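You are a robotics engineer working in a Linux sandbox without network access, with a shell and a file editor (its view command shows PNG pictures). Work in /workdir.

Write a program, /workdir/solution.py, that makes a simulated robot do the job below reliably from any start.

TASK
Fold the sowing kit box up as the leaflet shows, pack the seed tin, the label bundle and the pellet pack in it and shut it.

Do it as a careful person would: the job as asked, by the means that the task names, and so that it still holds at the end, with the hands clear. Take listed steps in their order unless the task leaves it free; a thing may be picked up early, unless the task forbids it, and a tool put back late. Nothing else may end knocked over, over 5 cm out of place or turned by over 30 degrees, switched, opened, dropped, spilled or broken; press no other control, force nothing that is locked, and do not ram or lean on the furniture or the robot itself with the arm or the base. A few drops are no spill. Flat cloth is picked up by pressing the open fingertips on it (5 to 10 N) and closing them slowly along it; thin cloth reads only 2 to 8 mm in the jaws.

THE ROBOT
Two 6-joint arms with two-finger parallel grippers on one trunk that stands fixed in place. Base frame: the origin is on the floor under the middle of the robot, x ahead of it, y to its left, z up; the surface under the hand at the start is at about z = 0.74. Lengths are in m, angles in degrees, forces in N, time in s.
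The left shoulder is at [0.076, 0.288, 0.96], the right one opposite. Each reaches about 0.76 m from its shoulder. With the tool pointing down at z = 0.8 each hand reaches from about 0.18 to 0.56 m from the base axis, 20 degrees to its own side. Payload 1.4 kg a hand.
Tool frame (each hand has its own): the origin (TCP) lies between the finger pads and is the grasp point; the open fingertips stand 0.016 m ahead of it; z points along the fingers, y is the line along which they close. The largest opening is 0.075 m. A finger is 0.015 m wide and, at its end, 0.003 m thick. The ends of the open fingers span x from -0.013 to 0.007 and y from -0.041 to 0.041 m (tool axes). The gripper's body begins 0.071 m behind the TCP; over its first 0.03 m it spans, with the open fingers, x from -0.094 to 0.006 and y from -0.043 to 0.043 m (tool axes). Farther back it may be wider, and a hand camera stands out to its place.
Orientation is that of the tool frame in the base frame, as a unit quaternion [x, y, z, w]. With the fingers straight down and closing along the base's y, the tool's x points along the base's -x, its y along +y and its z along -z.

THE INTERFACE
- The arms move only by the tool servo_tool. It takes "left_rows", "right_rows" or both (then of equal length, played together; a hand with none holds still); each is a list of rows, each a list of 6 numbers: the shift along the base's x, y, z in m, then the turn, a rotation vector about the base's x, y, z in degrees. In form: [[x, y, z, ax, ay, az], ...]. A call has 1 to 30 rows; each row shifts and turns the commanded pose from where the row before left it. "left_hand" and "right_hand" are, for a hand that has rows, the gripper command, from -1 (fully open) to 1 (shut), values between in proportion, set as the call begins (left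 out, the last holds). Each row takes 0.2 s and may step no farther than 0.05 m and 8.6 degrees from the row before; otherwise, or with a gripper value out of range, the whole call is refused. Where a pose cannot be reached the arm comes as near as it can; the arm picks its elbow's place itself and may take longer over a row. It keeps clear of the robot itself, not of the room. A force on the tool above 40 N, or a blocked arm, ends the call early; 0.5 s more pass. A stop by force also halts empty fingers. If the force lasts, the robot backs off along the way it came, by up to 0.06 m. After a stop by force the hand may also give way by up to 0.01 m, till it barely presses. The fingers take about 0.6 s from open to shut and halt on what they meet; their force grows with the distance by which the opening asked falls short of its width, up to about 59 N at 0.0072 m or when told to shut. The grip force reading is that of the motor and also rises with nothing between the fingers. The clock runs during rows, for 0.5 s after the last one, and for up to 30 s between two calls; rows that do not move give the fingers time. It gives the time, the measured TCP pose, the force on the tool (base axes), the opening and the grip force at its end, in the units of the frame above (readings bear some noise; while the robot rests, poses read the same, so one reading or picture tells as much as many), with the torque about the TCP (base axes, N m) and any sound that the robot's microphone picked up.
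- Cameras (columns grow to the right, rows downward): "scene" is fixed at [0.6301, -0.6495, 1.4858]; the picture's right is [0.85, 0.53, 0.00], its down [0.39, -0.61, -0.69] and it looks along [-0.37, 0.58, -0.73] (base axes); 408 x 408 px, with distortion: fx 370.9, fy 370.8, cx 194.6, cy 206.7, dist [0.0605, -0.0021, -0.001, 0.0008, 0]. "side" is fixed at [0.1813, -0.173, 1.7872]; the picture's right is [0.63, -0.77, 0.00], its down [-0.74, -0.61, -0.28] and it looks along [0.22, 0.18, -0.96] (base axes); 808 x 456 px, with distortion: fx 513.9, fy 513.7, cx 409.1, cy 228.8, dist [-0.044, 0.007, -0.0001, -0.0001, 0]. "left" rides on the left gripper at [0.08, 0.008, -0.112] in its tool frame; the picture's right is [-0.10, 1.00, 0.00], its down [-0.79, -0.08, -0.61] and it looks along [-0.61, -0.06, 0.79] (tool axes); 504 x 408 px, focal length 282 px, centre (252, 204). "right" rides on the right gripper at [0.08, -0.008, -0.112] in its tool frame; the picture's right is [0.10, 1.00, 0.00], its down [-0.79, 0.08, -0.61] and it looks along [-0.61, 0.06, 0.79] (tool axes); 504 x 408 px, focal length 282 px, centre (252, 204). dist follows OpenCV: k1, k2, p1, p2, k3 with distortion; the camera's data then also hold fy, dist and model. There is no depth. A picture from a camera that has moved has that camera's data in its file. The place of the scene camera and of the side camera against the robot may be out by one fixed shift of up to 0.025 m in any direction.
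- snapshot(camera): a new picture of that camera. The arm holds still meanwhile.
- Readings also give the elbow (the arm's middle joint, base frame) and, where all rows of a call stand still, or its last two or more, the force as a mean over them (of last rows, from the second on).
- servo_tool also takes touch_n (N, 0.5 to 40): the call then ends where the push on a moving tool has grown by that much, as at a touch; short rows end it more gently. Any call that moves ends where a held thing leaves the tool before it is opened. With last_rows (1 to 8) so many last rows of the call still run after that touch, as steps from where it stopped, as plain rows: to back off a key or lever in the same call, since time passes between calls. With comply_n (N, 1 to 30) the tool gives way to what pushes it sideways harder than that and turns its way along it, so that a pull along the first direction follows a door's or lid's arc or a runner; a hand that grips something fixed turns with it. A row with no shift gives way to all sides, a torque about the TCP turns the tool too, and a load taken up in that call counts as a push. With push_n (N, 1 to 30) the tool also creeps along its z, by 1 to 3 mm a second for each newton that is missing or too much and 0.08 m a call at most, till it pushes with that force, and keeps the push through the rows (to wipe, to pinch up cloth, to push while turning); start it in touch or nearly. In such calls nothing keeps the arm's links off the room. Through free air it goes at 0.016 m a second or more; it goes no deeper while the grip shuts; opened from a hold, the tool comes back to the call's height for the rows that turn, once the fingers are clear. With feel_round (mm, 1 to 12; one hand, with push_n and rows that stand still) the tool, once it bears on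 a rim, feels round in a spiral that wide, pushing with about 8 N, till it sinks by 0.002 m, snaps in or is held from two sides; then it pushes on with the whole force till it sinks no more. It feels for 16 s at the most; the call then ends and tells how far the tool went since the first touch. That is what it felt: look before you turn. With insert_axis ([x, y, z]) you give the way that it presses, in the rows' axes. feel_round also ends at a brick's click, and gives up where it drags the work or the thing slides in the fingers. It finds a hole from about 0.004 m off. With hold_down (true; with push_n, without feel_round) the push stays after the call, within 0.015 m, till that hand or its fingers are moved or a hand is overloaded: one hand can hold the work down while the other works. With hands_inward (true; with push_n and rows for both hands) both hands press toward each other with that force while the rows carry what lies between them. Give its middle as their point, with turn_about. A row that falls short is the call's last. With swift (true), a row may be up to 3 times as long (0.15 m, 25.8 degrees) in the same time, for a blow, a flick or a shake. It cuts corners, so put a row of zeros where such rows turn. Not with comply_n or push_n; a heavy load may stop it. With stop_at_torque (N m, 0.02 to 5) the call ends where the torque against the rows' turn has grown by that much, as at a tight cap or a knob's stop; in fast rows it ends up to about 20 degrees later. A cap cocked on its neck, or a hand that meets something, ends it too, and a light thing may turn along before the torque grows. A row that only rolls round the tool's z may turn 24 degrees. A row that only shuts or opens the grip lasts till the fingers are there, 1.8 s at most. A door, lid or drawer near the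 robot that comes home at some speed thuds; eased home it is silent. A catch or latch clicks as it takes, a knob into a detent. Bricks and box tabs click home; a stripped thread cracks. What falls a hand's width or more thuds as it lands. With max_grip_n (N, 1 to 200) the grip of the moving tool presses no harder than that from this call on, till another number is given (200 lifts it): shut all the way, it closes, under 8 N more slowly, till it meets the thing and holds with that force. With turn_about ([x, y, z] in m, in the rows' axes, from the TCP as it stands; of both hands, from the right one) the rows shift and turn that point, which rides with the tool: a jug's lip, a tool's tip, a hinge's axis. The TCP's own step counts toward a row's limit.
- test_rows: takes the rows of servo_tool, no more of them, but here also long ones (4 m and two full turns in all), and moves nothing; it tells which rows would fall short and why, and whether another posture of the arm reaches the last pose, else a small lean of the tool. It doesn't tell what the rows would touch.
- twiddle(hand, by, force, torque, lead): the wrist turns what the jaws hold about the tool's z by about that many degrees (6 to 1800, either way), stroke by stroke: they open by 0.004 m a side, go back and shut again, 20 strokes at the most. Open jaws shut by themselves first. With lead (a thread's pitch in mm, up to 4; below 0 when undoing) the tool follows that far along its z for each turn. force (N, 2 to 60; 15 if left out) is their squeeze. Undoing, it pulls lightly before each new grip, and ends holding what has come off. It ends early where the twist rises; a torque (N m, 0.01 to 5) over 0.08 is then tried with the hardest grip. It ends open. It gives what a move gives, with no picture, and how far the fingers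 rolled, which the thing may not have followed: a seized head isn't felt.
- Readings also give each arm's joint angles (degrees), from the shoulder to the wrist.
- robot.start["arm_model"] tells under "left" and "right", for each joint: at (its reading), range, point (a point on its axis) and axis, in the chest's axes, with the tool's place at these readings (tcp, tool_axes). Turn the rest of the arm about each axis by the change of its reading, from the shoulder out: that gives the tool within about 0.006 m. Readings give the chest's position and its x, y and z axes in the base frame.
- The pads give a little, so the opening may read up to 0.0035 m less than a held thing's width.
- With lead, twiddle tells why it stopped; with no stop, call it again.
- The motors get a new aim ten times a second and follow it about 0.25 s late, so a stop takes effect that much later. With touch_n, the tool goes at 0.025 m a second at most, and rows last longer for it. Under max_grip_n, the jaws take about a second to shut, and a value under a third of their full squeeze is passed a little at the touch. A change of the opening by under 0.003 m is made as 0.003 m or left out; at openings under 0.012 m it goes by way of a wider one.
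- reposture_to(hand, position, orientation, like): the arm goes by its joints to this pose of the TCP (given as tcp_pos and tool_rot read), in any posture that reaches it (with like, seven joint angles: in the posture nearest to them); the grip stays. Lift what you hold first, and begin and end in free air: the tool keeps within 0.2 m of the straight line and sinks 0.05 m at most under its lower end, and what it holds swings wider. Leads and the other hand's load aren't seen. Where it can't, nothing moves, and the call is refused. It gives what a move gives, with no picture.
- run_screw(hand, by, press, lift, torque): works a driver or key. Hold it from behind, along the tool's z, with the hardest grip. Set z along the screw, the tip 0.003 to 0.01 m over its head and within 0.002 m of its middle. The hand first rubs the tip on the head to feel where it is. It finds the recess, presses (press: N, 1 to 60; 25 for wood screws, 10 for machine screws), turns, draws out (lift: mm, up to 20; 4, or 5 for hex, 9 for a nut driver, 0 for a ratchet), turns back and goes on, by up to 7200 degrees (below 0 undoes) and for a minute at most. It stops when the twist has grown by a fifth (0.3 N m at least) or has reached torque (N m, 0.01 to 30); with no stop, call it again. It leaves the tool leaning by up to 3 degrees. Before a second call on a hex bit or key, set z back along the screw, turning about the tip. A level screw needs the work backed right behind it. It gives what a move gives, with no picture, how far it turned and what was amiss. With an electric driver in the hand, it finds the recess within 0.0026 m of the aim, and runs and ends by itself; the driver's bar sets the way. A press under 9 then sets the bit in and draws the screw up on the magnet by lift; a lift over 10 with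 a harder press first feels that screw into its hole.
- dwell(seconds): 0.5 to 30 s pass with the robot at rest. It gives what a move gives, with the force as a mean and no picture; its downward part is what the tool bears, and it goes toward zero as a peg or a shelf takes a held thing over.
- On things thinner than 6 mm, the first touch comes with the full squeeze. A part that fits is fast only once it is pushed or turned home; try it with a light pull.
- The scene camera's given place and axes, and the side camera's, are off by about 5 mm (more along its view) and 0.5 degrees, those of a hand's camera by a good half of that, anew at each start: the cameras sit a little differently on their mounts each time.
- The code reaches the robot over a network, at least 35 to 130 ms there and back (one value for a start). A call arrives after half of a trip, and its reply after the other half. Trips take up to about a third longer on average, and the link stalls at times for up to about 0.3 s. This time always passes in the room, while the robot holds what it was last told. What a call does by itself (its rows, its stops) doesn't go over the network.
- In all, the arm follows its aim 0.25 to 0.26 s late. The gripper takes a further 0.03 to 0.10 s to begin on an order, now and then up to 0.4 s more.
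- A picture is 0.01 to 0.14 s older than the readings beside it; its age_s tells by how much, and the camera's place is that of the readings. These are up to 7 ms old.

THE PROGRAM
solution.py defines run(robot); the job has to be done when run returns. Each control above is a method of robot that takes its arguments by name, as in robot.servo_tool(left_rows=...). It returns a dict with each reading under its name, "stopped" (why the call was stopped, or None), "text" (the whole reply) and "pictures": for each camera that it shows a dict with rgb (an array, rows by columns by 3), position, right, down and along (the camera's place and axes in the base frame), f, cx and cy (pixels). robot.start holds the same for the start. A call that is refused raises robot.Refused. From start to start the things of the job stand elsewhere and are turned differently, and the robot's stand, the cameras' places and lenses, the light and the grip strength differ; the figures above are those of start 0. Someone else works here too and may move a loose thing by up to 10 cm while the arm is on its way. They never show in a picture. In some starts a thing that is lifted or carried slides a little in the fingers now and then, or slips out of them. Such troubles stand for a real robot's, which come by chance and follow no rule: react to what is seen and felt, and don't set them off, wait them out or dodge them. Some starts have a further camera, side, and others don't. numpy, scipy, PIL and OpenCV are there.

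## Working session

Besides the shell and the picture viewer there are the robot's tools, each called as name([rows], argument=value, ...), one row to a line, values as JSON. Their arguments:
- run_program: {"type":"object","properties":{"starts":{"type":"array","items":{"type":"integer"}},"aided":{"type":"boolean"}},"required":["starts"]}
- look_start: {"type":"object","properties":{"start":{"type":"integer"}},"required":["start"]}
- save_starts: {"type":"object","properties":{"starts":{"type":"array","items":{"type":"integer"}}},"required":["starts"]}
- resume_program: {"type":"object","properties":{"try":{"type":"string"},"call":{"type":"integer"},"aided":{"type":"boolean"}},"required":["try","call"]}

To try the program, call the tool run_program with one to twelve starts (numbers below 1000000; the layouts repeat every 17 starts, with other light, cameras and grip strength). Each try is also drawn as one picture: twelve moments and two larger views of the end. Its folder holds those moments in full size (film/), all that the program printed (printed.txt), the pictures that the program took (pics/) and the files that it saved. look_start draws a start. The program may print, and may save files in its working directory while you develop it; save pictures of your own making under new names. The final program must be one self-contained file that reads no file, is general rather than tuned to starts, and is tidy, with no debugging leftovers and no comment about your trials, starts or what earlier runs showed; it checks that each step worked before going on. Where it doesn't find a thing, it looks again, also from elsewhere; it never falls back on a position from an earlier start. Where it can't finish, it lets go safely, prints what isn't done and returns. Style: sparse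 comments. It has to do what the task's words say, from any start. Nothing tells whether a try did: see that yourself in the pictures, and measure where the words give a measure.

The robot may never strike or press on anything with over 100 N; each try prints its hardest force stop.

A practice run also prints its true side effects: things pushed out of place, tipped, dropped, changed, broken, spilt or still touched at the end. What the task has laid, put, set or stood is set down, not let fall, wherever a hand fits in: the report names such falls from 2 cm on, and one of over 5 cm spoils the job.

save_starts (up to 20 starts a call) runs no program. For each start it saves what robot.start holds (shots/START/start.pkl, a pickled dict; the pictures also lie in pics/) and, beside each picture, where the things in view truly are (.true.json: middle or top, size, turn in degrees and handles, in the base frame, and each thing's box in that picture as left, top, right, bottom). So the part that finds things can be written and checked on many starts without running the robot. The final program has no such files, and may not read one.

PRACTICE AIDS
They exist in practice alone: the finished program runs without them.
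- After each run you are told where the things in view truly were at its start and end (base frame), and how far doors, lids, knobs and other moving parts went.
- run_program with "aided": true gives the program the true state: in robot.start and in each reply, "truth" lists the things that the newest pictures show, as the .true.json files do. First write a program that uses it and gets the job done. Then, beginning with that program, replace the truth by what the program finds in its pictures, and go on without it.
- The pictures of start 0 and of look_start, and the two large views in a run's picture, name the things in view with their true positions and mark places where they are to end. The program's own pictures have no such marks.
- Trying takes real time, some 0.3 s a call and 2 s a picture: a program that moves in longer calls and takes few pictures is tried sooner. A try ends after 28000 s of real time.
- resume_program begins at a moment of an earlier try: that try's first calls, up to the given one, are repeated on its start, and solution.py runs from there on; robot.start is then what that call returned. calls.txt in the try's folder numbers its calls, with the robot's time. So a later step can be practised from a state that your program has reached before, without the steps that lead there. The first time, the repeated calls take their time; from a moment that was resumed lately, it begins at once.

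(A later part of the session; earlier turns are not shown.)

```bash
cd /workdir && ls -la . src dev runs | head -120 && wc -l src/*.py dev/*.py
```

```text
.:
total 124
drwxr-xr-x  8 agent agent  4096 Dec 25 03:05 .
drwxr-xr-x 22 root  root   4096 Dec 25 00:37 ..
drwxr-xr-x  2 agent agent  4096 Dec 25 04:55 dev
-rwxr-xr-x  1 agent agent   372 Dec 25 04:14 mk
-rwxr-xr-x  1 agent agent    59 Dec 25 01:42 o
-rwxr-xr-x  1 agent agent   429 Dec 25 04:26 oe
-rwxr-xr-x  1 agent agent    85 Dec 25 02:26 of
drwxr-xr-x  2 agent agent  4096 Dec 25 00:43 pics
drwxr-xr-x 51 agent agent  4096 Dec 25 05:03 runs
drwxr-xr-x 19 agent agent  4096 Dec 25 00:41 shots
-rw-r--r--  1 agent agent 71420 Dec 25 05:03 solution.py
drwxr-xr-x  2 agent agent  4096 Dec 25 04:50 src
drwxr-xr-x  3 agent agent  4096 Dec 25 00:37 start0
-rw-r--r--  1 agent agent   345 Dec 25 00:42 tr.py

dev:
total 16836
drwxr-xr-x 2 agent agent     4096 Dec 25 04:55 .
drwxr-xr-x 8 agent agent     4096 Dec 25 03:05 ..
-rw-r--r-- 1 agent agent     1788 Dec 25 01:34 col.py
-rw-r--r-- 1 agent agent     2785 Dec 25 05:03 dry.py
-rw-r--r-- 1 agent agent     1113 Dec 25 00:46 e1.py
-rw-r--r-- 1 agent agent     1152 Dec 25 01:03 e2.py
-rw-r--r-- 1 agent agent     1252 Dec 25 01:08 e3.py
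-rw-r--r-- 1 agent agent     1405 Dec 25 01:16 e4.py
-rw-r--r-- 1 agent agent     1609 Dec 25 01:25 e5.py
-rw-r--r-- 1 agent agent     1641 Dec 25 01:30 e6.py
-rw-r--r-- 1 agent agent     1166 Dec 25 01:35 feas.py
-rw-r--r-- 1 agent agent     1649 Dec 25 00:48 fit0.py
-rw-r--r-- 1 agent agent     3820 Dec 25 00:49 fit1.py
-rw-r--r-- 1 agent agent     2036 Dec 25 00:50 fit2.py
-rw-r--r-- 1 agent agent      945 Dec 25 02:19 fr.py
-rw-r--r-- 1 agent agent     1381 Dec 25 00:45 geo.py
-rw-r--r-- 1 agent agent     1167 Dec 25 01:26 hs.py
-rw-r--r-- 1 agent agent      358 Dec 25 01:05 jl.py
-rw-r--r-- 1 agent agent     1321 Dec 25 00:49 kin.py
-rw-r--r-- 1 agent agent      700 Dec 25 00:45 kin0.py
-rw-r--r-- 1 agent agent      707 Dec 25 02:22 lf.py
-rw-r--r-- 1 agent agent     7769 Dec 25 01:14 lib0.py
-rw-r--r-- 1 agent agent      664 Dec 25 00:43 mont.py
-rw-r--r-- 1 agent agent    11351 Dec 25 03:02 old_pincer.py
-rw-r--r-- 1 agent agent    16650 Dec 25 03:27 old_two.py
-rw-r--r-- 1 agent agent     1060 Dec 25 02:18 p1.py
-rw-r--r-- 1 agent agent     1281 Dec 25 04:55 plan.py
-rw-r--r-- 1 agent agent     1089 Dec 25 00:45 poses.json
-rw-r--r-- 1 agent agent 17042853 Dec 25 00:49 res.pkl
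-rw-r--r-- 1 agent agent     5995 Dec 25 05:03 shim.py
-rw-r--r-- 1 agent agent      542 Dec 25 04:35 slot.py
-rw-r--r-- 1 agent agent      197 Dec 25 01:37 t1.py
-rw-r--r-- 1 agent agent     1051 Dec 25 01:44 t2.py
-rw-r--r-- 1 agent agent     1072 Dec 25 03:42 t3.py
-rw-r--r-- 1 agent agent     1091 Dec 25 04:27 t4.py
-rw-r--r-- 1 agent agent      609 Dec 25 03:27 t5.py
-rw-r--r-- 1 agent agent      512 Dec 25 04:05 t6.py
-rw-r--r-- 1 agent agent     1848 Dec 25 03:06 t7.py
-rw-r--r-- 1 agent agent     1373 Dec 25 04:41 t8.py
-rw-r--r-- 1 agent agent      673 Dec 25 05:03 t9.py
-rw-r--r-- 1 agent agent      785 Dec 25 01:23 top.py

runs:
total 204
drwxr-xr-x 51 agent agent 4096 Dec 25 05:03 .
drwxr-xr-x  8 agent agent 4096 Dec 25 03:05 ..
drwxr-xr-x  4 agent agent 4096 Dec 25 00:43 002_start0
drwxr-xr-x  4 agent agent 4096 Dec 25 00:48 003_start0
drwxr-xr-x  4 agent agent 4096 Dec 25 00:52 004_start0
drwxr-xr-x  4 agent agent 4096 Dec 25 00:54 005_start0
drwxr-xr-x  4 agent agent 4096 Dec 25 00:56 006_start0
drwxr-xr-x  4 agent agent 4096 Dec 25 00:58 007_start0
drwxr-xr-x  4 agent agent 4096 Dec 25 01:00 008_start0
drwxr-xr-x  4 agent agent 4096 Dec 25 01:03 009_start0
drwxr-xr-x  4 agent agent 4096 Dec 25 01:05 010_start0
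drwxr-xr-x  4 agent agent 4096 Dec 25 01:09 011_start0
drwxr-xr-x  4 agent agent 4096 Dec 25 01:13 012_start0
drwxr-xr-x  4 agent agent 4096 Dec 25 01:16 013_start0
drwxr-xr-x  4 agent agent 4096 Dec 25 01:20 014_start0
drwxr-xr-x  4 agent agent 4096 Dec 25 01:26 015_start0
drwxr-xr-x  4 agent agent 4096 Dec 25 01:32 016_start0
drwxr-xr-x  4 agent agent 4096 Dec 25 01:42 017_start0
drwxr-xr-x  4 agent agent 4096 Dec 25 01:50 018_start0
drwxr-xr-x  4 agent agent 4096 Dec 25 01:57 019_start0
drwxr-xr-x  4 agent agent 4096 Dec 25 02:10 020_start0
drwxr-xr-x  4 agent agent 4096 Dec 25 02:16 021_start0
drwxr-xr-x  4 agent agent 4096 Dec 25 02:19 022_start0
drwxr-xr-x  4 agent agent 4096 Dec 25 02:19 022_start4
drwxr-xr-x  4 agent agent 4096 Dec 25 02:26 023_start0
drwxr-xr-x  4 agent agent 4096 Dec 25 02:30 024_start0
drwxr-xr-x  4 agent agent 4096 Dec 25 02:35 025_start0
drwxr-xr-x  4 agent agent 4096 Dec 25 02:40 026_start0
drwxr-xr-x  4 agent agent 4096 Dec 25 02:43 027_start0
drwxr-xr-x  4 agent agent 4096 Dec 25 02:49 028_start0
drwxr-xr-x  4 agent agent 4096 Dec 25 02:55 029_start0
drwxr-xr-x  4 agent agent 4096 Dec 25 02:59 030_start0
drwxr-xr-x  4 agent agent 4096 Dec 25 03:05 031_start0
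drwxr-xr-x  4 agent agent 4096 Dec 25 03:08 032_start0
drwxr-xr-x  4 agent agent 4096 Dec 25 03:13 033_start0
drwxr-xr-x  4 agent agent 4096 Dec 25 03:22 034_start0
drwxr-xr-x  4 agent agent 4096 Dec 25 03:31 035_start0
drwxr-xr-x  4 agent agent 4096 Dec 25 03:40 036_start0
drwxr-xr-x  4 agent agent 4096 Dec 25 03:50 037_start0
drwxr-xr-x  4 agent agent 4096 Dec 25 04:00 038_start0
drwxr-xr-x  4 agent agent 4096 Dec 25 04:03 039_start0
drwxr-xr-x  4 agent agent 4096 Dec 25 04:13 040_start0
drwxr-xr-x  4 agent agent 4096 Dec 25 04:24 041_start0
drwxr-xr-x  4 agent agent 4096 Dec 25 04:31 042_start0
drwxr-xr-x  4 agent agent 4096 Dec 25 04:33 043_start0
drwxr-xr-x  4 agent agent 4096 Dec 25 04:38 044_start0
drwxr-xr-x  4 agent agent 4096 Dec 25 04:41 045_start0
drwxr-xr-x  4 agent agent 4096 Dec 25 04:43 046_start0
drwxr-xr-x  4 agent agent 4096 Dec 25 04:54 047_start0
drwxr-xr-x  4 agent agent 4096 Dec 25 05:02 048_start0
drwxr-xr-x  4 agent agent 4096 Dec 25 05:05 049_start0

src:
total 72
drwxr-xr-x 2 agent agent  4096 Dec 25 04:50 .
drwxr-xr-x 8 agent agent  4096 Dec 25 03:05 ..
-rw-r--r-- 1 agent agent  5999 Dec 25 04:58 a_kin.py
   163 src/a_kin.py
   128 src/b_box.py
   130 src/c_arms.py
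    98 src/e_job.py
   384 src/f_two.py
    53 src/g_lid.py
    28 dev/col.py
    43 dev/dry.py
    16 dev/e1.py
    25 dev/e2.py
    25 dev/e3.py
    30 dev/e4.py
    30 dev/e5.py
    27 dev/e6.py
    20 dev/feas.py
    28 dev/fit0.py
    70 dev/fit1.py
    38 dev/fit2.py
    19 dev/fr.py
    29 dev/geo.py
    17 dev/hs.py
     6 dev/jl.py
    24 dev/kin.py
    15 dev/kin0.py
    11 dev/lf.py
   146 dev/lib0.py
    14 dev/mont.py
   225 dev/old_pincer.py
   259 dev/old_two.py
    18 dev/p1.py
    26 dev/plan.py
    96 dev/shim.py
    10 dev/slot.py
     6 dev/t1.py
    16 dev/t2.py
    22 dev/t3.py
    16 dev/t4.py
    13 dev/t5.py
    10 dev/t6.py
    25 dev/t7.py
    27 dev/t8.py
    13 dev/t9.py
    15 dev/top.py
  2414 total
```

```bash
cd /workdir && cat src/a_kin.py src/b_box.py
```

```text
import itertools
import re

import cv2
import numpy as np
from scipy.ndimage import gaussian_filter, map_coordinates
from scipy.optimize import least_squares
from scipy.spatial.transform import Rotation as Rot

HANDS = ('left', 'right')
SIDE = {'left': 1, 'right': -1}
OTHER = {'left': 'right', 'right': 'left'}
EX, EY, EZ = np.eye(3)
DOWN = np.diag([-1.0, 1.0, -1.0])
TABLE = 0.74
TIP = 0.016
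WIDE = 0.075
WRIST = np.array([0.044, 0.0, 0.1663])
LIMITS = np.array([[-148, 148], [-88, 118], [2, 175], [-88, 88], [-88, 88], [-118, 118]])
STIFFNESS = np.array([80.0, 80.0, 80.0, 10.0, 10.0, 10.0])


def vec(*v):
    return np.array(v, float)


def unit(v):
    v = np.asarray(v, float)
    return v / np.linalg.norm(v, axis=-1, keepdims=True)


def sind(a):
    return np.sin(np.radians(a))


def cosd(a):
    return np.cos(np.radians(a))


def wrap(a, period=360):
    return (a + period / 2) % period - period / 2


def rot(axis, deg):
    x, y, z = axis
    k = np.array([[0, -z, y], [z, 0, -x], [-y, x, 0]], float)
    a = np.asarray(deg, float)[..., None, None]
    return np.eye(3) + sind(a) * k + (1 - cosd(a)) * (k @ k)


def rotvec(R):
    return Rot.from_matrix(R).as_rotvec(degrees=True)


def apply(R, v):
    return (R @ np.asarray(v, float)[..., None])[..., 0]


def shoulder(hand):
    return vec(0.06, 0.3 * SIDE[hand], 0.96)


def chain(hand, q):
    """Tool position and axes, joint points and joint axes for joint angles q (..., 6)."""
    q = np.asarray(q, float)
    p = np.broadcast_to(shoulder(hand), q.shape[:-1] + (3,))
    R = np.eye(3)
    points, axes = [], []
    links = ((EZ, 0, (0.02, 0, 0)), (EY, 0, (0, 0, 0.264)), (EY, -90, (0.245, 0, 0.06)),
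             (EY, -90, (0, 0, -0.074)), (EX, 0, (0, 0, 0)), (EZ, 0, DOWN @ WRIST))
    for i, (axis, zero, link) in enumerate(links):
        R = R @ rot(axis, q[..., i] + zero)
        points.append(p)
        axes.append(R @ axis)
        p = p + R @ np.array(link, float)
    return p, R @ DOWN, np.stack(points, -2), np.stack(axes, -2)


def fk(hand, q):
    return chain(hand, q)[:2]


def ik(hand, p, R):
    """Joint angles for a tool pose, and how far (degrees) they stay from their limits."""
    w = p - R @ WRIST - shoulder(hand)
    turn = np.degrees(np.arctan2(w[..., 1], w[..., 0]))
    M = rot(EZ, -turn) @ R @ DOWN
    pitch = np.degrees(np.arctan2(M[..., 0, 2], M[..., 2, 2]))
    lean = np.degrees(np.arcsin(np.clip(-M[..., 1, 2], -1, 1)))
    roll = np.degrees(np.arctan2(M[..., 1, 0], M[..., 1, 1]))
    r = np.hypot(w[..., 0], w[..., 1]) - 0.02 + 0.074 * sind(pitch)
    z = w[..., 2] + 0.074 * cosd(pitch)
    upper, fore, d = 0.264, np.hypot(0.245, 0.06), np.hypot(r, z)
    bend = np.arccos(np.clip((d * d - upper ** 2 - fore ** 2) / (2 * upper * fore), -1, 1))
    lift = np.degrees(np.arctan2(r, z) - np.arctan2(fore * np.sin(bend), upper + fore * np.cos(bend)))
    elbow = np.degrees(bend + np.arctan2(0.06, 0.245))
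    q = np.stack([turn, lift, elbow, pitch + 180 - lift - elbow, lean, roll], -1)
    return q, np.minimum(joint_room(q), (upper + fore - d) * 500)


def joint_room(q):
    return np.minimum(q - LIMITS[:, 0], LIMITS[:, 1] - q).min(-1)


def jacobian(hand, q, point):
    p, R, points, axes = chain(hand, q)
    return np.cross(axes, p + R @ point - points).T


def hand_spheres(hand, width):
    rows = [(-0.044, 0, -0.10, 0.032), (-0.044, 0, -0.135, 0.032), (-0.044, 0, -0.166, 0.035),
            (-0.078, 0, -0.092, 0.022), (0.085, 0.008 * SIDE[hand], -0.118, 0.026), (0.03, 0, -0.125, 0.012)]
    for s in (-1, 1):
        y = s * width / 2
        rows += [(0.001, y + s * 0.002, 0.010, 0.007), (-0.005, y + s * 0.005, -0.008, 0.013),
                 (-0.008, y + s * 0.012, -0.038, 0.018), (-0.035, y + s * 0.012, -0.042, 0.02),
                 (-0.015, s * 0.03, -0.072, 0.022), (-0.06, s * 0.03, -0.072, 0.022)]
    return np.array(rows)


def arm_spheres(hand, q, width):
    """Spheres (..., n, 4) that wrap the hand and the forearm."""
    p, R, joints, axes = chain(hand, q)
    s = hand_spheres(hand, width)
    t = vec(0, 0.2, 0.4, 0.6, 0.8, 1)[:, None]
    centres = np.concatenate([p[..., None, :] + s[:, :3] @ np.swapaxes(R, -1, -2),
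                              joints[..., 4:5, :] + 0.068 * axes[..., 4:5, :],
                              joints[..., 3:4, :] * (1 - t) + joints[..., 2:3, :] * t], -2)
    radii = np.r_[s[:, 3], 0.043, 0.05, [0.04] * 5]
    return np.concatenate([centres, np.broadcast_to(radii[:, None], centres.shape[:-1] + (1,))], -1)


def sphere_gap(a, b):
    d = np.linalg.norm(a[..., :, None, :3] - b[..., None, :, :3], axis=-1)
    return (d - a[..., :, None, 3] - b[..., None, :, 3]).min((-1, -2))


def trunk_gap(spheres):
    s = spheres[..., :-3, :]
    front = np.where(s[..., 2] - s[..., 3] < 0.87, 0.16, 0.125)
    return (s[..., 0] - s[..., 3] - front).min(-1)


def finger_points(width, levels=25):
    """Points on the fingers' edges (tool frame); the first lies midway between their tips."""
    rows = [(0.0015, 0, TIP)]
    for z in np.linspace(TIP, -0.058, levels):
        back = max(-0.004 - 0.9 * (TIP - z), -0.056)
        thick = np.interp(z, (-0.058, -0.04, -0.02, 0, TIP), (0.03, 0.024, 0.015, 0.008, 0.003))
        for x in np.linspace(back, 0.007, 2 + int(-back / 0.012)):
            rows += [(x, s * (width / 2 + t), z) for s in (-1, 1) for t in (0, thick)]
    return np.array(rows)


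def hand_points(hand, width):
    """Points on the surface of the fingers, the rail, the motor and the camera (tool frame)."""
    rows = list(finger_points(width, 11)[1:])
    rows += itertools.product(np.linspace(-0.08, 0.008, 6), np.linspace(-0.048, 0.048, 7), (-0.062, -0.088))
    rows += itertools.product((-0.094,), (-0.018, 0, 0.018), (-0.075, -0.093, -0.112))
    eye = vec(0.088, 0.008 * SIDE[hand], -0.122)
    rows += [eye + rot(EY, -38) @ d for d in itertools.product((-0.021, 0, 0.021), (-0.021, 0.021), (-0.012, 0.012))]
    rows += [(x, 0, -0.125) for x in (0.01, 0.03, 0.05)]
    return np.array(rows)


CARD = 0.003
CREASE = 1.75
LEAFLET_LEAN = 20.0
LEAFLET_HEIGHT = 0.28


def mirrored(half):
    return half + [(-x, y) for x, y in half[::-1]]


def blank_panels():
    """Name -> (parent, middle of the crease, outward direction, outline) of the flat blank."""
    panels = {
        'base': (None, (0, 0), (0, 1), mirrored([(81.5, -76.6), (81.5, 76.5)])),
        'front wall': ('base', (0, -76.6), (0, -1), mirrored([(82.5, -124.7), (82.5, -76.6)])),
        'wall top': ('front wall', (0, -124.7), (0, -1), mirrored([(79.5, -131.5), (79.5, -124.7)])),
        'inner wall': ('wall top', (0, -131.5), (0, -1), mirrored([(76.5, -177.8), (79, -131.5)])),
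        'back wall': ('base', (0, 76.5), (0, 1), mirrored([(81.5, 76.5), (81.5, 124.3)])),
        'lid': ('back wall', (0, 124.3), (0, 1), mirrored([(77, 124.3), (77, 267.6)])),
        'lid flap': ('lid', (0, 267.6), (0, 1), mirrored([(73, 267.6), (61, 310.1)])),
    }
    right = {
        'side': ('base', (81.5, 0), (1, 0), [(81.5, -73.3), (130.3, -73.3), (130.3, 73.3), (81.5, 73.3)]),
        'front ear': ('side', (106.8, -73.3), (0, -1),
                      [(85, -133.2), (118, -133.2), (128.5, -115), (128.5, -73.3), (85, -73.3)]),
        'back ear': ('side', (106.8, 73.3), (0, 1), [(85, 73.3), (128.5, 73.3), (128.5, 110), (118, 130), (85, 130)]),
        'lid wing': ('lid', (77, 198), (1, 0), [(77, 132), (86, 134.5), (95, 141), (104, 151), (112, 163),
                                                (117.7, 176), (117.7, 247), (77, 262.5)]),
    }
    for word, s in (('left', -1), ('right', 1)):
        for name, (parent, crease, out, outline) in right.items():
            panels[f'{word} {name}'] = (f'{word} side' if parent == 'side' else parent, (s * crease[0], crease[1]),
                                        (s * out[0], out[1]), [(s * x, y) for x, y in outline[::s]])
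    return {name: (parent, vec(*crease, CARD * 500) / 1000, vec(*out, 0), np.array(outline) / 1000)
            for name, (parent, crease, out, outline) in panels.items()}


PANELS = blank_panels()


class Box:
    """Where the box stands and how far each crease is folded."""

    def __init__(self, x, y, yaw, angles=None):
        self.x, self.y, self.yaw = x, y, yaw
        self.angles = dict.fromkeys(PANELS, 0.0) if angles is None else dict(angles)

    def but(self, **angles):
        return Box(self.x, self.y, self.yaw, {**self.angles, **{k.replace('_', ' '): v for k, v in angles.items()}})

    def bent(self, angles):
        return Box(self.x, self.y, self.yaw, {**self.angles, **angles})

    @property
    def axes(self):
        return rot(EZ, self.yaw)

    def world(self, p):
        return np.asarray(p, float) @ self.axes.T + (self.x, self.y, TABLE)

    def local(self, p):
        return (np.asarray(p, float) - (self.x, self.y, TABLE)) @ self.axes

    def frames(self):
        """Name -> (R, t) that take points of the flat blank to where that panel has them."""
        frames = {}
        for name, (parent, crease, out, _) in PANELS.items():
            if parent is None:
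                frames[name] = self.axes, vec(self.x, self.y, TABLE)
            else:
                R, t = frames[parent]
                fold = rot(np.cross(out, EZ), self.angles[name])
                frames[name] = R @ fold, t + R @ (crease - fold @ crease)
        return frames

    def gap(self, points, skip=()):
        """The least distance to the card from each set of points (..., n, 3)."""
        least = np.full(points.shape[:-2], np.inf)
        for name, (R, t) in self.frames().items():
            if name not in skip:
                outline = PANELS[name][3]
                low, high = np.r_[outline.min(0), 0], np.r_[outline.max(0), CARD]
                p = (points - t) @ R
                d = np.maximum(np.maximum(low - p, p - high), 0)
                least = np.minimum(least, np.sqrt((d * d).sum(-1).min(-1)))
        return least

    def flat(self):
        """The panels that lie on the table."""
        return [n for n, (R, t) in self.frames().items() if R[2, 2] > 0.97 and (R @ PANELS[n][1] + t)[2] < TABLE + 0.01]

    def hinge(self, name):
        """A point on a crease and the axis about which it folds."""
        _, crease, out, _ = PANELS[name]
        R, t = self.frames()[name]
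        return R @ crease + t, R @ np.cross(out, EZ)

    def spring(self, name, angle):
        """The moment that holds a crease at an angle, from where it rests now."""
        _, crease, out, outline = PANELS[name]
        edge = outline[np.abs((outline - crease[:2]) @ out[:2]) < 0.001]
        strain = min(angle - self.angles[name], 17.5 + 0.3 * max(angle, 25))
        return CREASE * np.ptp(edge, axis=0).max() * np.radians(strain + 6)


def rest_after(angle):
    return float(np.clip(0.62 * (angle - 18), 0, 95))


def reach_of(name):
    _, crease, out, outline = PANELS[name]
    return ((outline - crease[:2]) @ out[:2]).max()


class Leaflet:
    """The leaflet's stand, as a board that leans back from the line between its two front feet."""

    def __init__(self, right, left):
        self.middle, self.half = (right + left) / 2, np.linalg.norm(left - right) / 2
        along = unit(left - right)
        self.axes = np.c_[np.cross(along, EZ), along, EZ]

    def gap(self, spheres):
        x, y, z = np.moveaxis((spheres[..., :3] - self.middle) @ self.axes, -1, 0)
        out = np.stack([z * sind(LEAFLET_LEAN) - x * cosd(LEAFLET_LEAN), np.abs(y) - self.half, z - LEAFLET_HEIGHT], -1)
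        return (np.linalg.norm(np.maximum(out, 0), axis=-1) + np.minimum(out.max(-1), 0) - spheres[..., 3]).min(-1)
```

```bash
cd /workdir && cat src/c_arms.py src/e_job.py
```

```text
class Trouble(Exception):
    pass


class Arms:
    """Both arms, moved along paths of true joint angles."""

    def __init__(self, robot):
        self.robot = robot
        self.reading = robot.start
        self.offset = {h: np.zeros(6) for h in HANDS}
        self.aim = {h: self.read(h) for h in HANDS}
        self.adrift = dict.fromkeys(HANDS, 0)
        self.fleeing = False

    def read(self, hand):
        return vec(*self.reading[hand + '_tcp_pos']), Rot.from_quat(self.reading[hand + '_tool_rot']).as_matrix()

    def width(self, hand):
        return self.reading[hand + '_width']

    def joints(self, hand):
        return ik(hand, *self.read(hand))[0] + self.offset[hand]

    def aimed(self, hand):
        return ik(hand, *self.aim[hand])[0] + self.offset[hand]

    def pose(self, hand):
        return fk(hand, self.joints(hand))

    def point(self, hand, point):
        p, R = self.pose(hand)
        return p + R @ point

    def spheres(self, hand):
        return arm_spheres(hand, self.joints(hand), self.width(hand))

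    def force(self, hand, point):
        """The force that the hand puts on what it touches, from how far the joints give."""
        q = self.joints(hand)
        weight = 1 / vec(0.5, 0.5, 0.5, 0.07, 0.07, 0.07)
        torque = STIFFNESS * np.radians(self.aimed(hand) - q)
        return np.linalg.lstsq(jacobian(hand, q, point).T * weight[:, None], weight * torque, rcond=None)[0]

    def run(self, paths, widths=None, step=0.03, turn=6.0, carry=False, **options):
        """Plays the paths together. Card that slips from between the fingers is no reason to stop."""
        at = dict(self.aim)
        rows, knots = {h: [] for h in paths}, []
        for i in range(max(len(path) for path in paths.values())):
            moves = {}
            for h, path in paths.items():
                p, R = fk(h, path[min(i, len(path) - 1)] - self.offset[h])
                moves[h] = np.r_[p - at[h][0], rotvec(R @ at[h][1].T)]
                at[h] = p, R
            size = max(max(np.linalg.norm(m[:3]) / step, np.linalg.norm(m[3:]) / turn) for m in moves.values())
            n = max(int(np.ceil(size - 1e-6)), 1)
            knots += [i] * n
            for h, m in moves.items():
                rows[h] += [(m / n).tolist()] * n
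        grips = {h + '_hand': float(np.clip(1 - 2 * w / WIDE, -1, 1)) for h, w in (widths or {}).items()}
        for first in range(0, len(knots), 30):
            self.reading = self.robot.servo_tool(**{h + '_rows': r[first:first + 30] for h, r in rows.items()}, **grips, **options)
            stop = self.reading['stopped']
            if stop:
                done = knots[first + int((re.findall(r'row (\d+)', stop) or [1])[0]) - 1]
                rest = {h: paths[h][min(done, len(paths[h]) - 1):] if h in paths else [self.aimed(h)] for h in HANDS}
                self.aim, self.adrift = {h: self.read(h) for h in HANDS}, dict.fromkeys(HANDS, 0)
                if carry or 'left the tool' not in stop:
                    raise Trouble(stop)
                return self.run(rest, widths, step, turn, **options)
            for h in paths:
                short = ''.join(str(v) for k, v in self.reading.items() if k.startswith(h + ' hand out'))
                self.adrift[h] += sum(float(m) + float(d) / 500 for m, d in re.findall(r'by ([\d.]+) m and ([\d.]+) deg', short))
        self.aim = at
        if max(self.adrift[h] for h in paths) > 0.015 and not self.fleeing:
            raise Trouble('an arm fell short of its way')

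    def rehome(self, hand, q):
        """Goes to a posture by an absolute order, after which the aim is known exactly again."""
        p, R = fk(hand, q - self.offset[hand])
        self.reading = self.robot.reposture_to(hand=hand, position=p.tolist(), orientation=Rot.from_matrix(R).as_quat().tolist())
        self.aim[hand], self.adrift[hand] = self.read(hand) if self.reading['stopped'] else (p, R), 0

    def move(self, hand, path, width=None, **options):
        self.run({hand: np.atleast_2d(path)}, None if width is None else {hand: width}, **options)

    def jaws(self, hand, width, force=200, wait=4):
        """Opens or shuts the jaws where the hand is and waits till they rest."""
        self.move(hand, [self.aimed(hand)] * wait, width, max_grip_n=force)
        for _ in range(5):
            before = self.width(hand)
            self.move(hand, [self.aimed(hand)])
            if abs(self.width(hand) - before) < 0.0007:
                break
        return self.width(hand)

    def settle(self, hand, where, R, point, tolerance=0.0012):
        """Brings a point of the tool to a place in free air and returns the aim's lead."""
        lead = np.zeros(3)
        for _ in range(5):
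            self.move(hand, solve(hand, where + lead, R, point), step=0.015)
            error = where - self.point(hand, point)
            if np.linalg.norm(error * (1, 1, 0.4)) < tolerance:
                break
            lead += 0.6 * error
        return lead


def solve(hand, where, R, point, force=None):
    """Joint angles that put a point of the tool somewhere, and press there with a force."""
    q = ik(hand, where - R @ point, R)[0]
    if force is not None:
        force = np.broadcast_to(force, q.shape[:-1] + (3,))
        flat = q.reshape(-1, 6)
        torque = [jacobian(hand, a, point).T @ f for a, f in zip(flat, force.reshape(-1, 3))]
        q = q + np.degrees(np.array(torque) / STIFFNESS).reshape(q.shape)
    return q


def most_press(hand, q, point):
    """The hardest push down that keeps the aim near enough to the tool for the arm not to count as blocked."""
    J = jacobian(hand, q, point)
    return 0.085 / np.linalg.norm(J @ (J[2] / STIFFNESS))


def pressing(hand, where, R, point, press, push=0):
    press = min(press, most_press(hand, solve(hand, where, R, point), point))
    return solve(hand, where, R, point, push - press * EZ)


PARK = {'left': vec(15, 0, 100, 60, 0, 0), 'right': vec(-15, 0, 100, 60, 0, 0)}
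FRONT = ['front wall', 'wall top', 'inner wall']
NOSE = vec(0.0015, 0, TIP)
CORNERS = np.array([NOSE + (x, y, 0) for x in (-0.0055, 0.0055) for y in (-0.003, 0.003)])


def astride(out, roll, lean, flip):
    """Tool axes with the jaws across a crease: rolled about it and leant along it."""
    along = np.cross(out, EZ)
    z = -EZ * cosd(lean) + along * sind(lean)
    return rot(along, roll) @ np.c_[np.cross(flip * out, z), flip * out, z]


def grid(*values):
    return np.array(list(itertools.product(*values)), float).T


def leaning(azimuth, tilt, spin):
    """Tool axes with the fingers down and the hand leant toward an azimuth."""
    return rot(EZ, azimuth) @ rot(EY, tilt) @ rot(EZ, spin - azimuth) @ DOWN


def low_corner(R):
    return 0.0015 + np.clip(-R[2, 0] * 0.05, -0.0055, 0.0055)


def worth(room):
    """The first millimetres of room count most, and with none it cannot be done."""
    return np.where(room > 0, 20 * np.tanh(np.maximum(room, 0) / 9), -np.inf)


class Job:
    def __init__(self, robot):
        self.arms = Arms(robot)
        self.box = None
        self.holder = None
        self.leaflet = None

    def rooms(self, hand, q, width, box=None, skip=(), tip=0.012):
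        """How much room each posture leaves to the trunk, the table and the card, in steps of 2 mm."""
        p, R = fk(hand, q)
        spheres = arm_spheres(hand, q, width)
        gap = np.minimum(trunk_gap(spheres), (spheres[..., 18:, 2] - spheres[..., 18:, 3]).min(-1) - TABLE)
        shape = hand_points(hand, width)
        shape = shape[shape[:, 2] < TIP - tip]
        points = p[..., None, :] + shape @ np.swapaxes(R, -1, -2)
        gap = np.minimum(gap, ((points[..., 2] - TABLE) / np.clip((TIP - shape[:, 2]) / 0.1, 0.12, 1)).min(-1))
        gap = np.minimum(gap, self.leaflet.gap(spheres))
        if box is not None:
            gap = np.minimum(gap, 3 * (box.gap(points, skip) - 0.002))
        return gap * 500

    def room(self, hand, q, width, box=None, skip=(), other=None, tip=0.012):
        other = self.arms.spheres(OTHER[hand]) if other is None else other
        if np.ndim(width):
            return min(self.room(hand, a, w, box, skip, other, tip) for a, w in zip(q, width))
        return min(self.rooms(hand, q, width, box, skip, tip).min(), 500 * sphere_gap(arm_spheres(hand, q, width), other).min())

    def choose(self, options, what):
        """The option with most room. Each is (cost, hand, joints, margin, keywords for room, result)."""
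        best, result = -np.inf, None
        for cost, hand, q, margin, keywords, value in sorted(options, key=lambda o: o[0] - min(o[3], 20)):
            if min(margin, 20) - cost <= best or margin < 2:
                continue
            room = min(margin, 20, self.room(hand, q, **keywords))
            if room > 0 and room - cost > best:
                best, result = room - cost, value
        if result is None:
            raise Trouble(f'no way to reach {what}')
        return result

    def travel(self, hand, goal, width=None):
        """Through free air to the joint angles of the goal."""
        arms = self.arms
        start = arms.aimed(hand)
        opening = max(arms.width(hand), width or 0)

        def lifted(q, height):
            p, R = fk(hand, q)
            up, margin = ik(hand, p + vec(0, 0, height), R)
            return up if margin > 1 else np.clip(q + vec(0, -150, 0, 0, 0, 0) * height, *LIMITS.T)

        best = None
        for height, via in itertools.product((0, 0.04, 0.08, 0.14), ([], [PARK[hand]])):
            knots = [start, lifted(start, height), *via, lifted(goal, height), goal]
            path = np.vstack([np.linspace(a, b, int(np.abs(b - a).max() / 5) + 2)[1:] for a, b in zip(knots, knots[1:])])
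            score = min(self.room(hand, path, opening, self.box, tip=-0.1), 12) - 0.03 * len(path)
            if best is None or score > best[0]:
                best = score, path
        arms.move(hand, best[1], width, step=0.045, turn=8, max_grip_n=200)

    def park(self, hand):
        if np.abs(self.arms.aimed(hand) - PARK[hand]).max() > 3:
            self.travel(hand, PARK[hand])
        if self.arms.adrift[hand]:
            self.arms.rehome(hand, PARK[hand])
```

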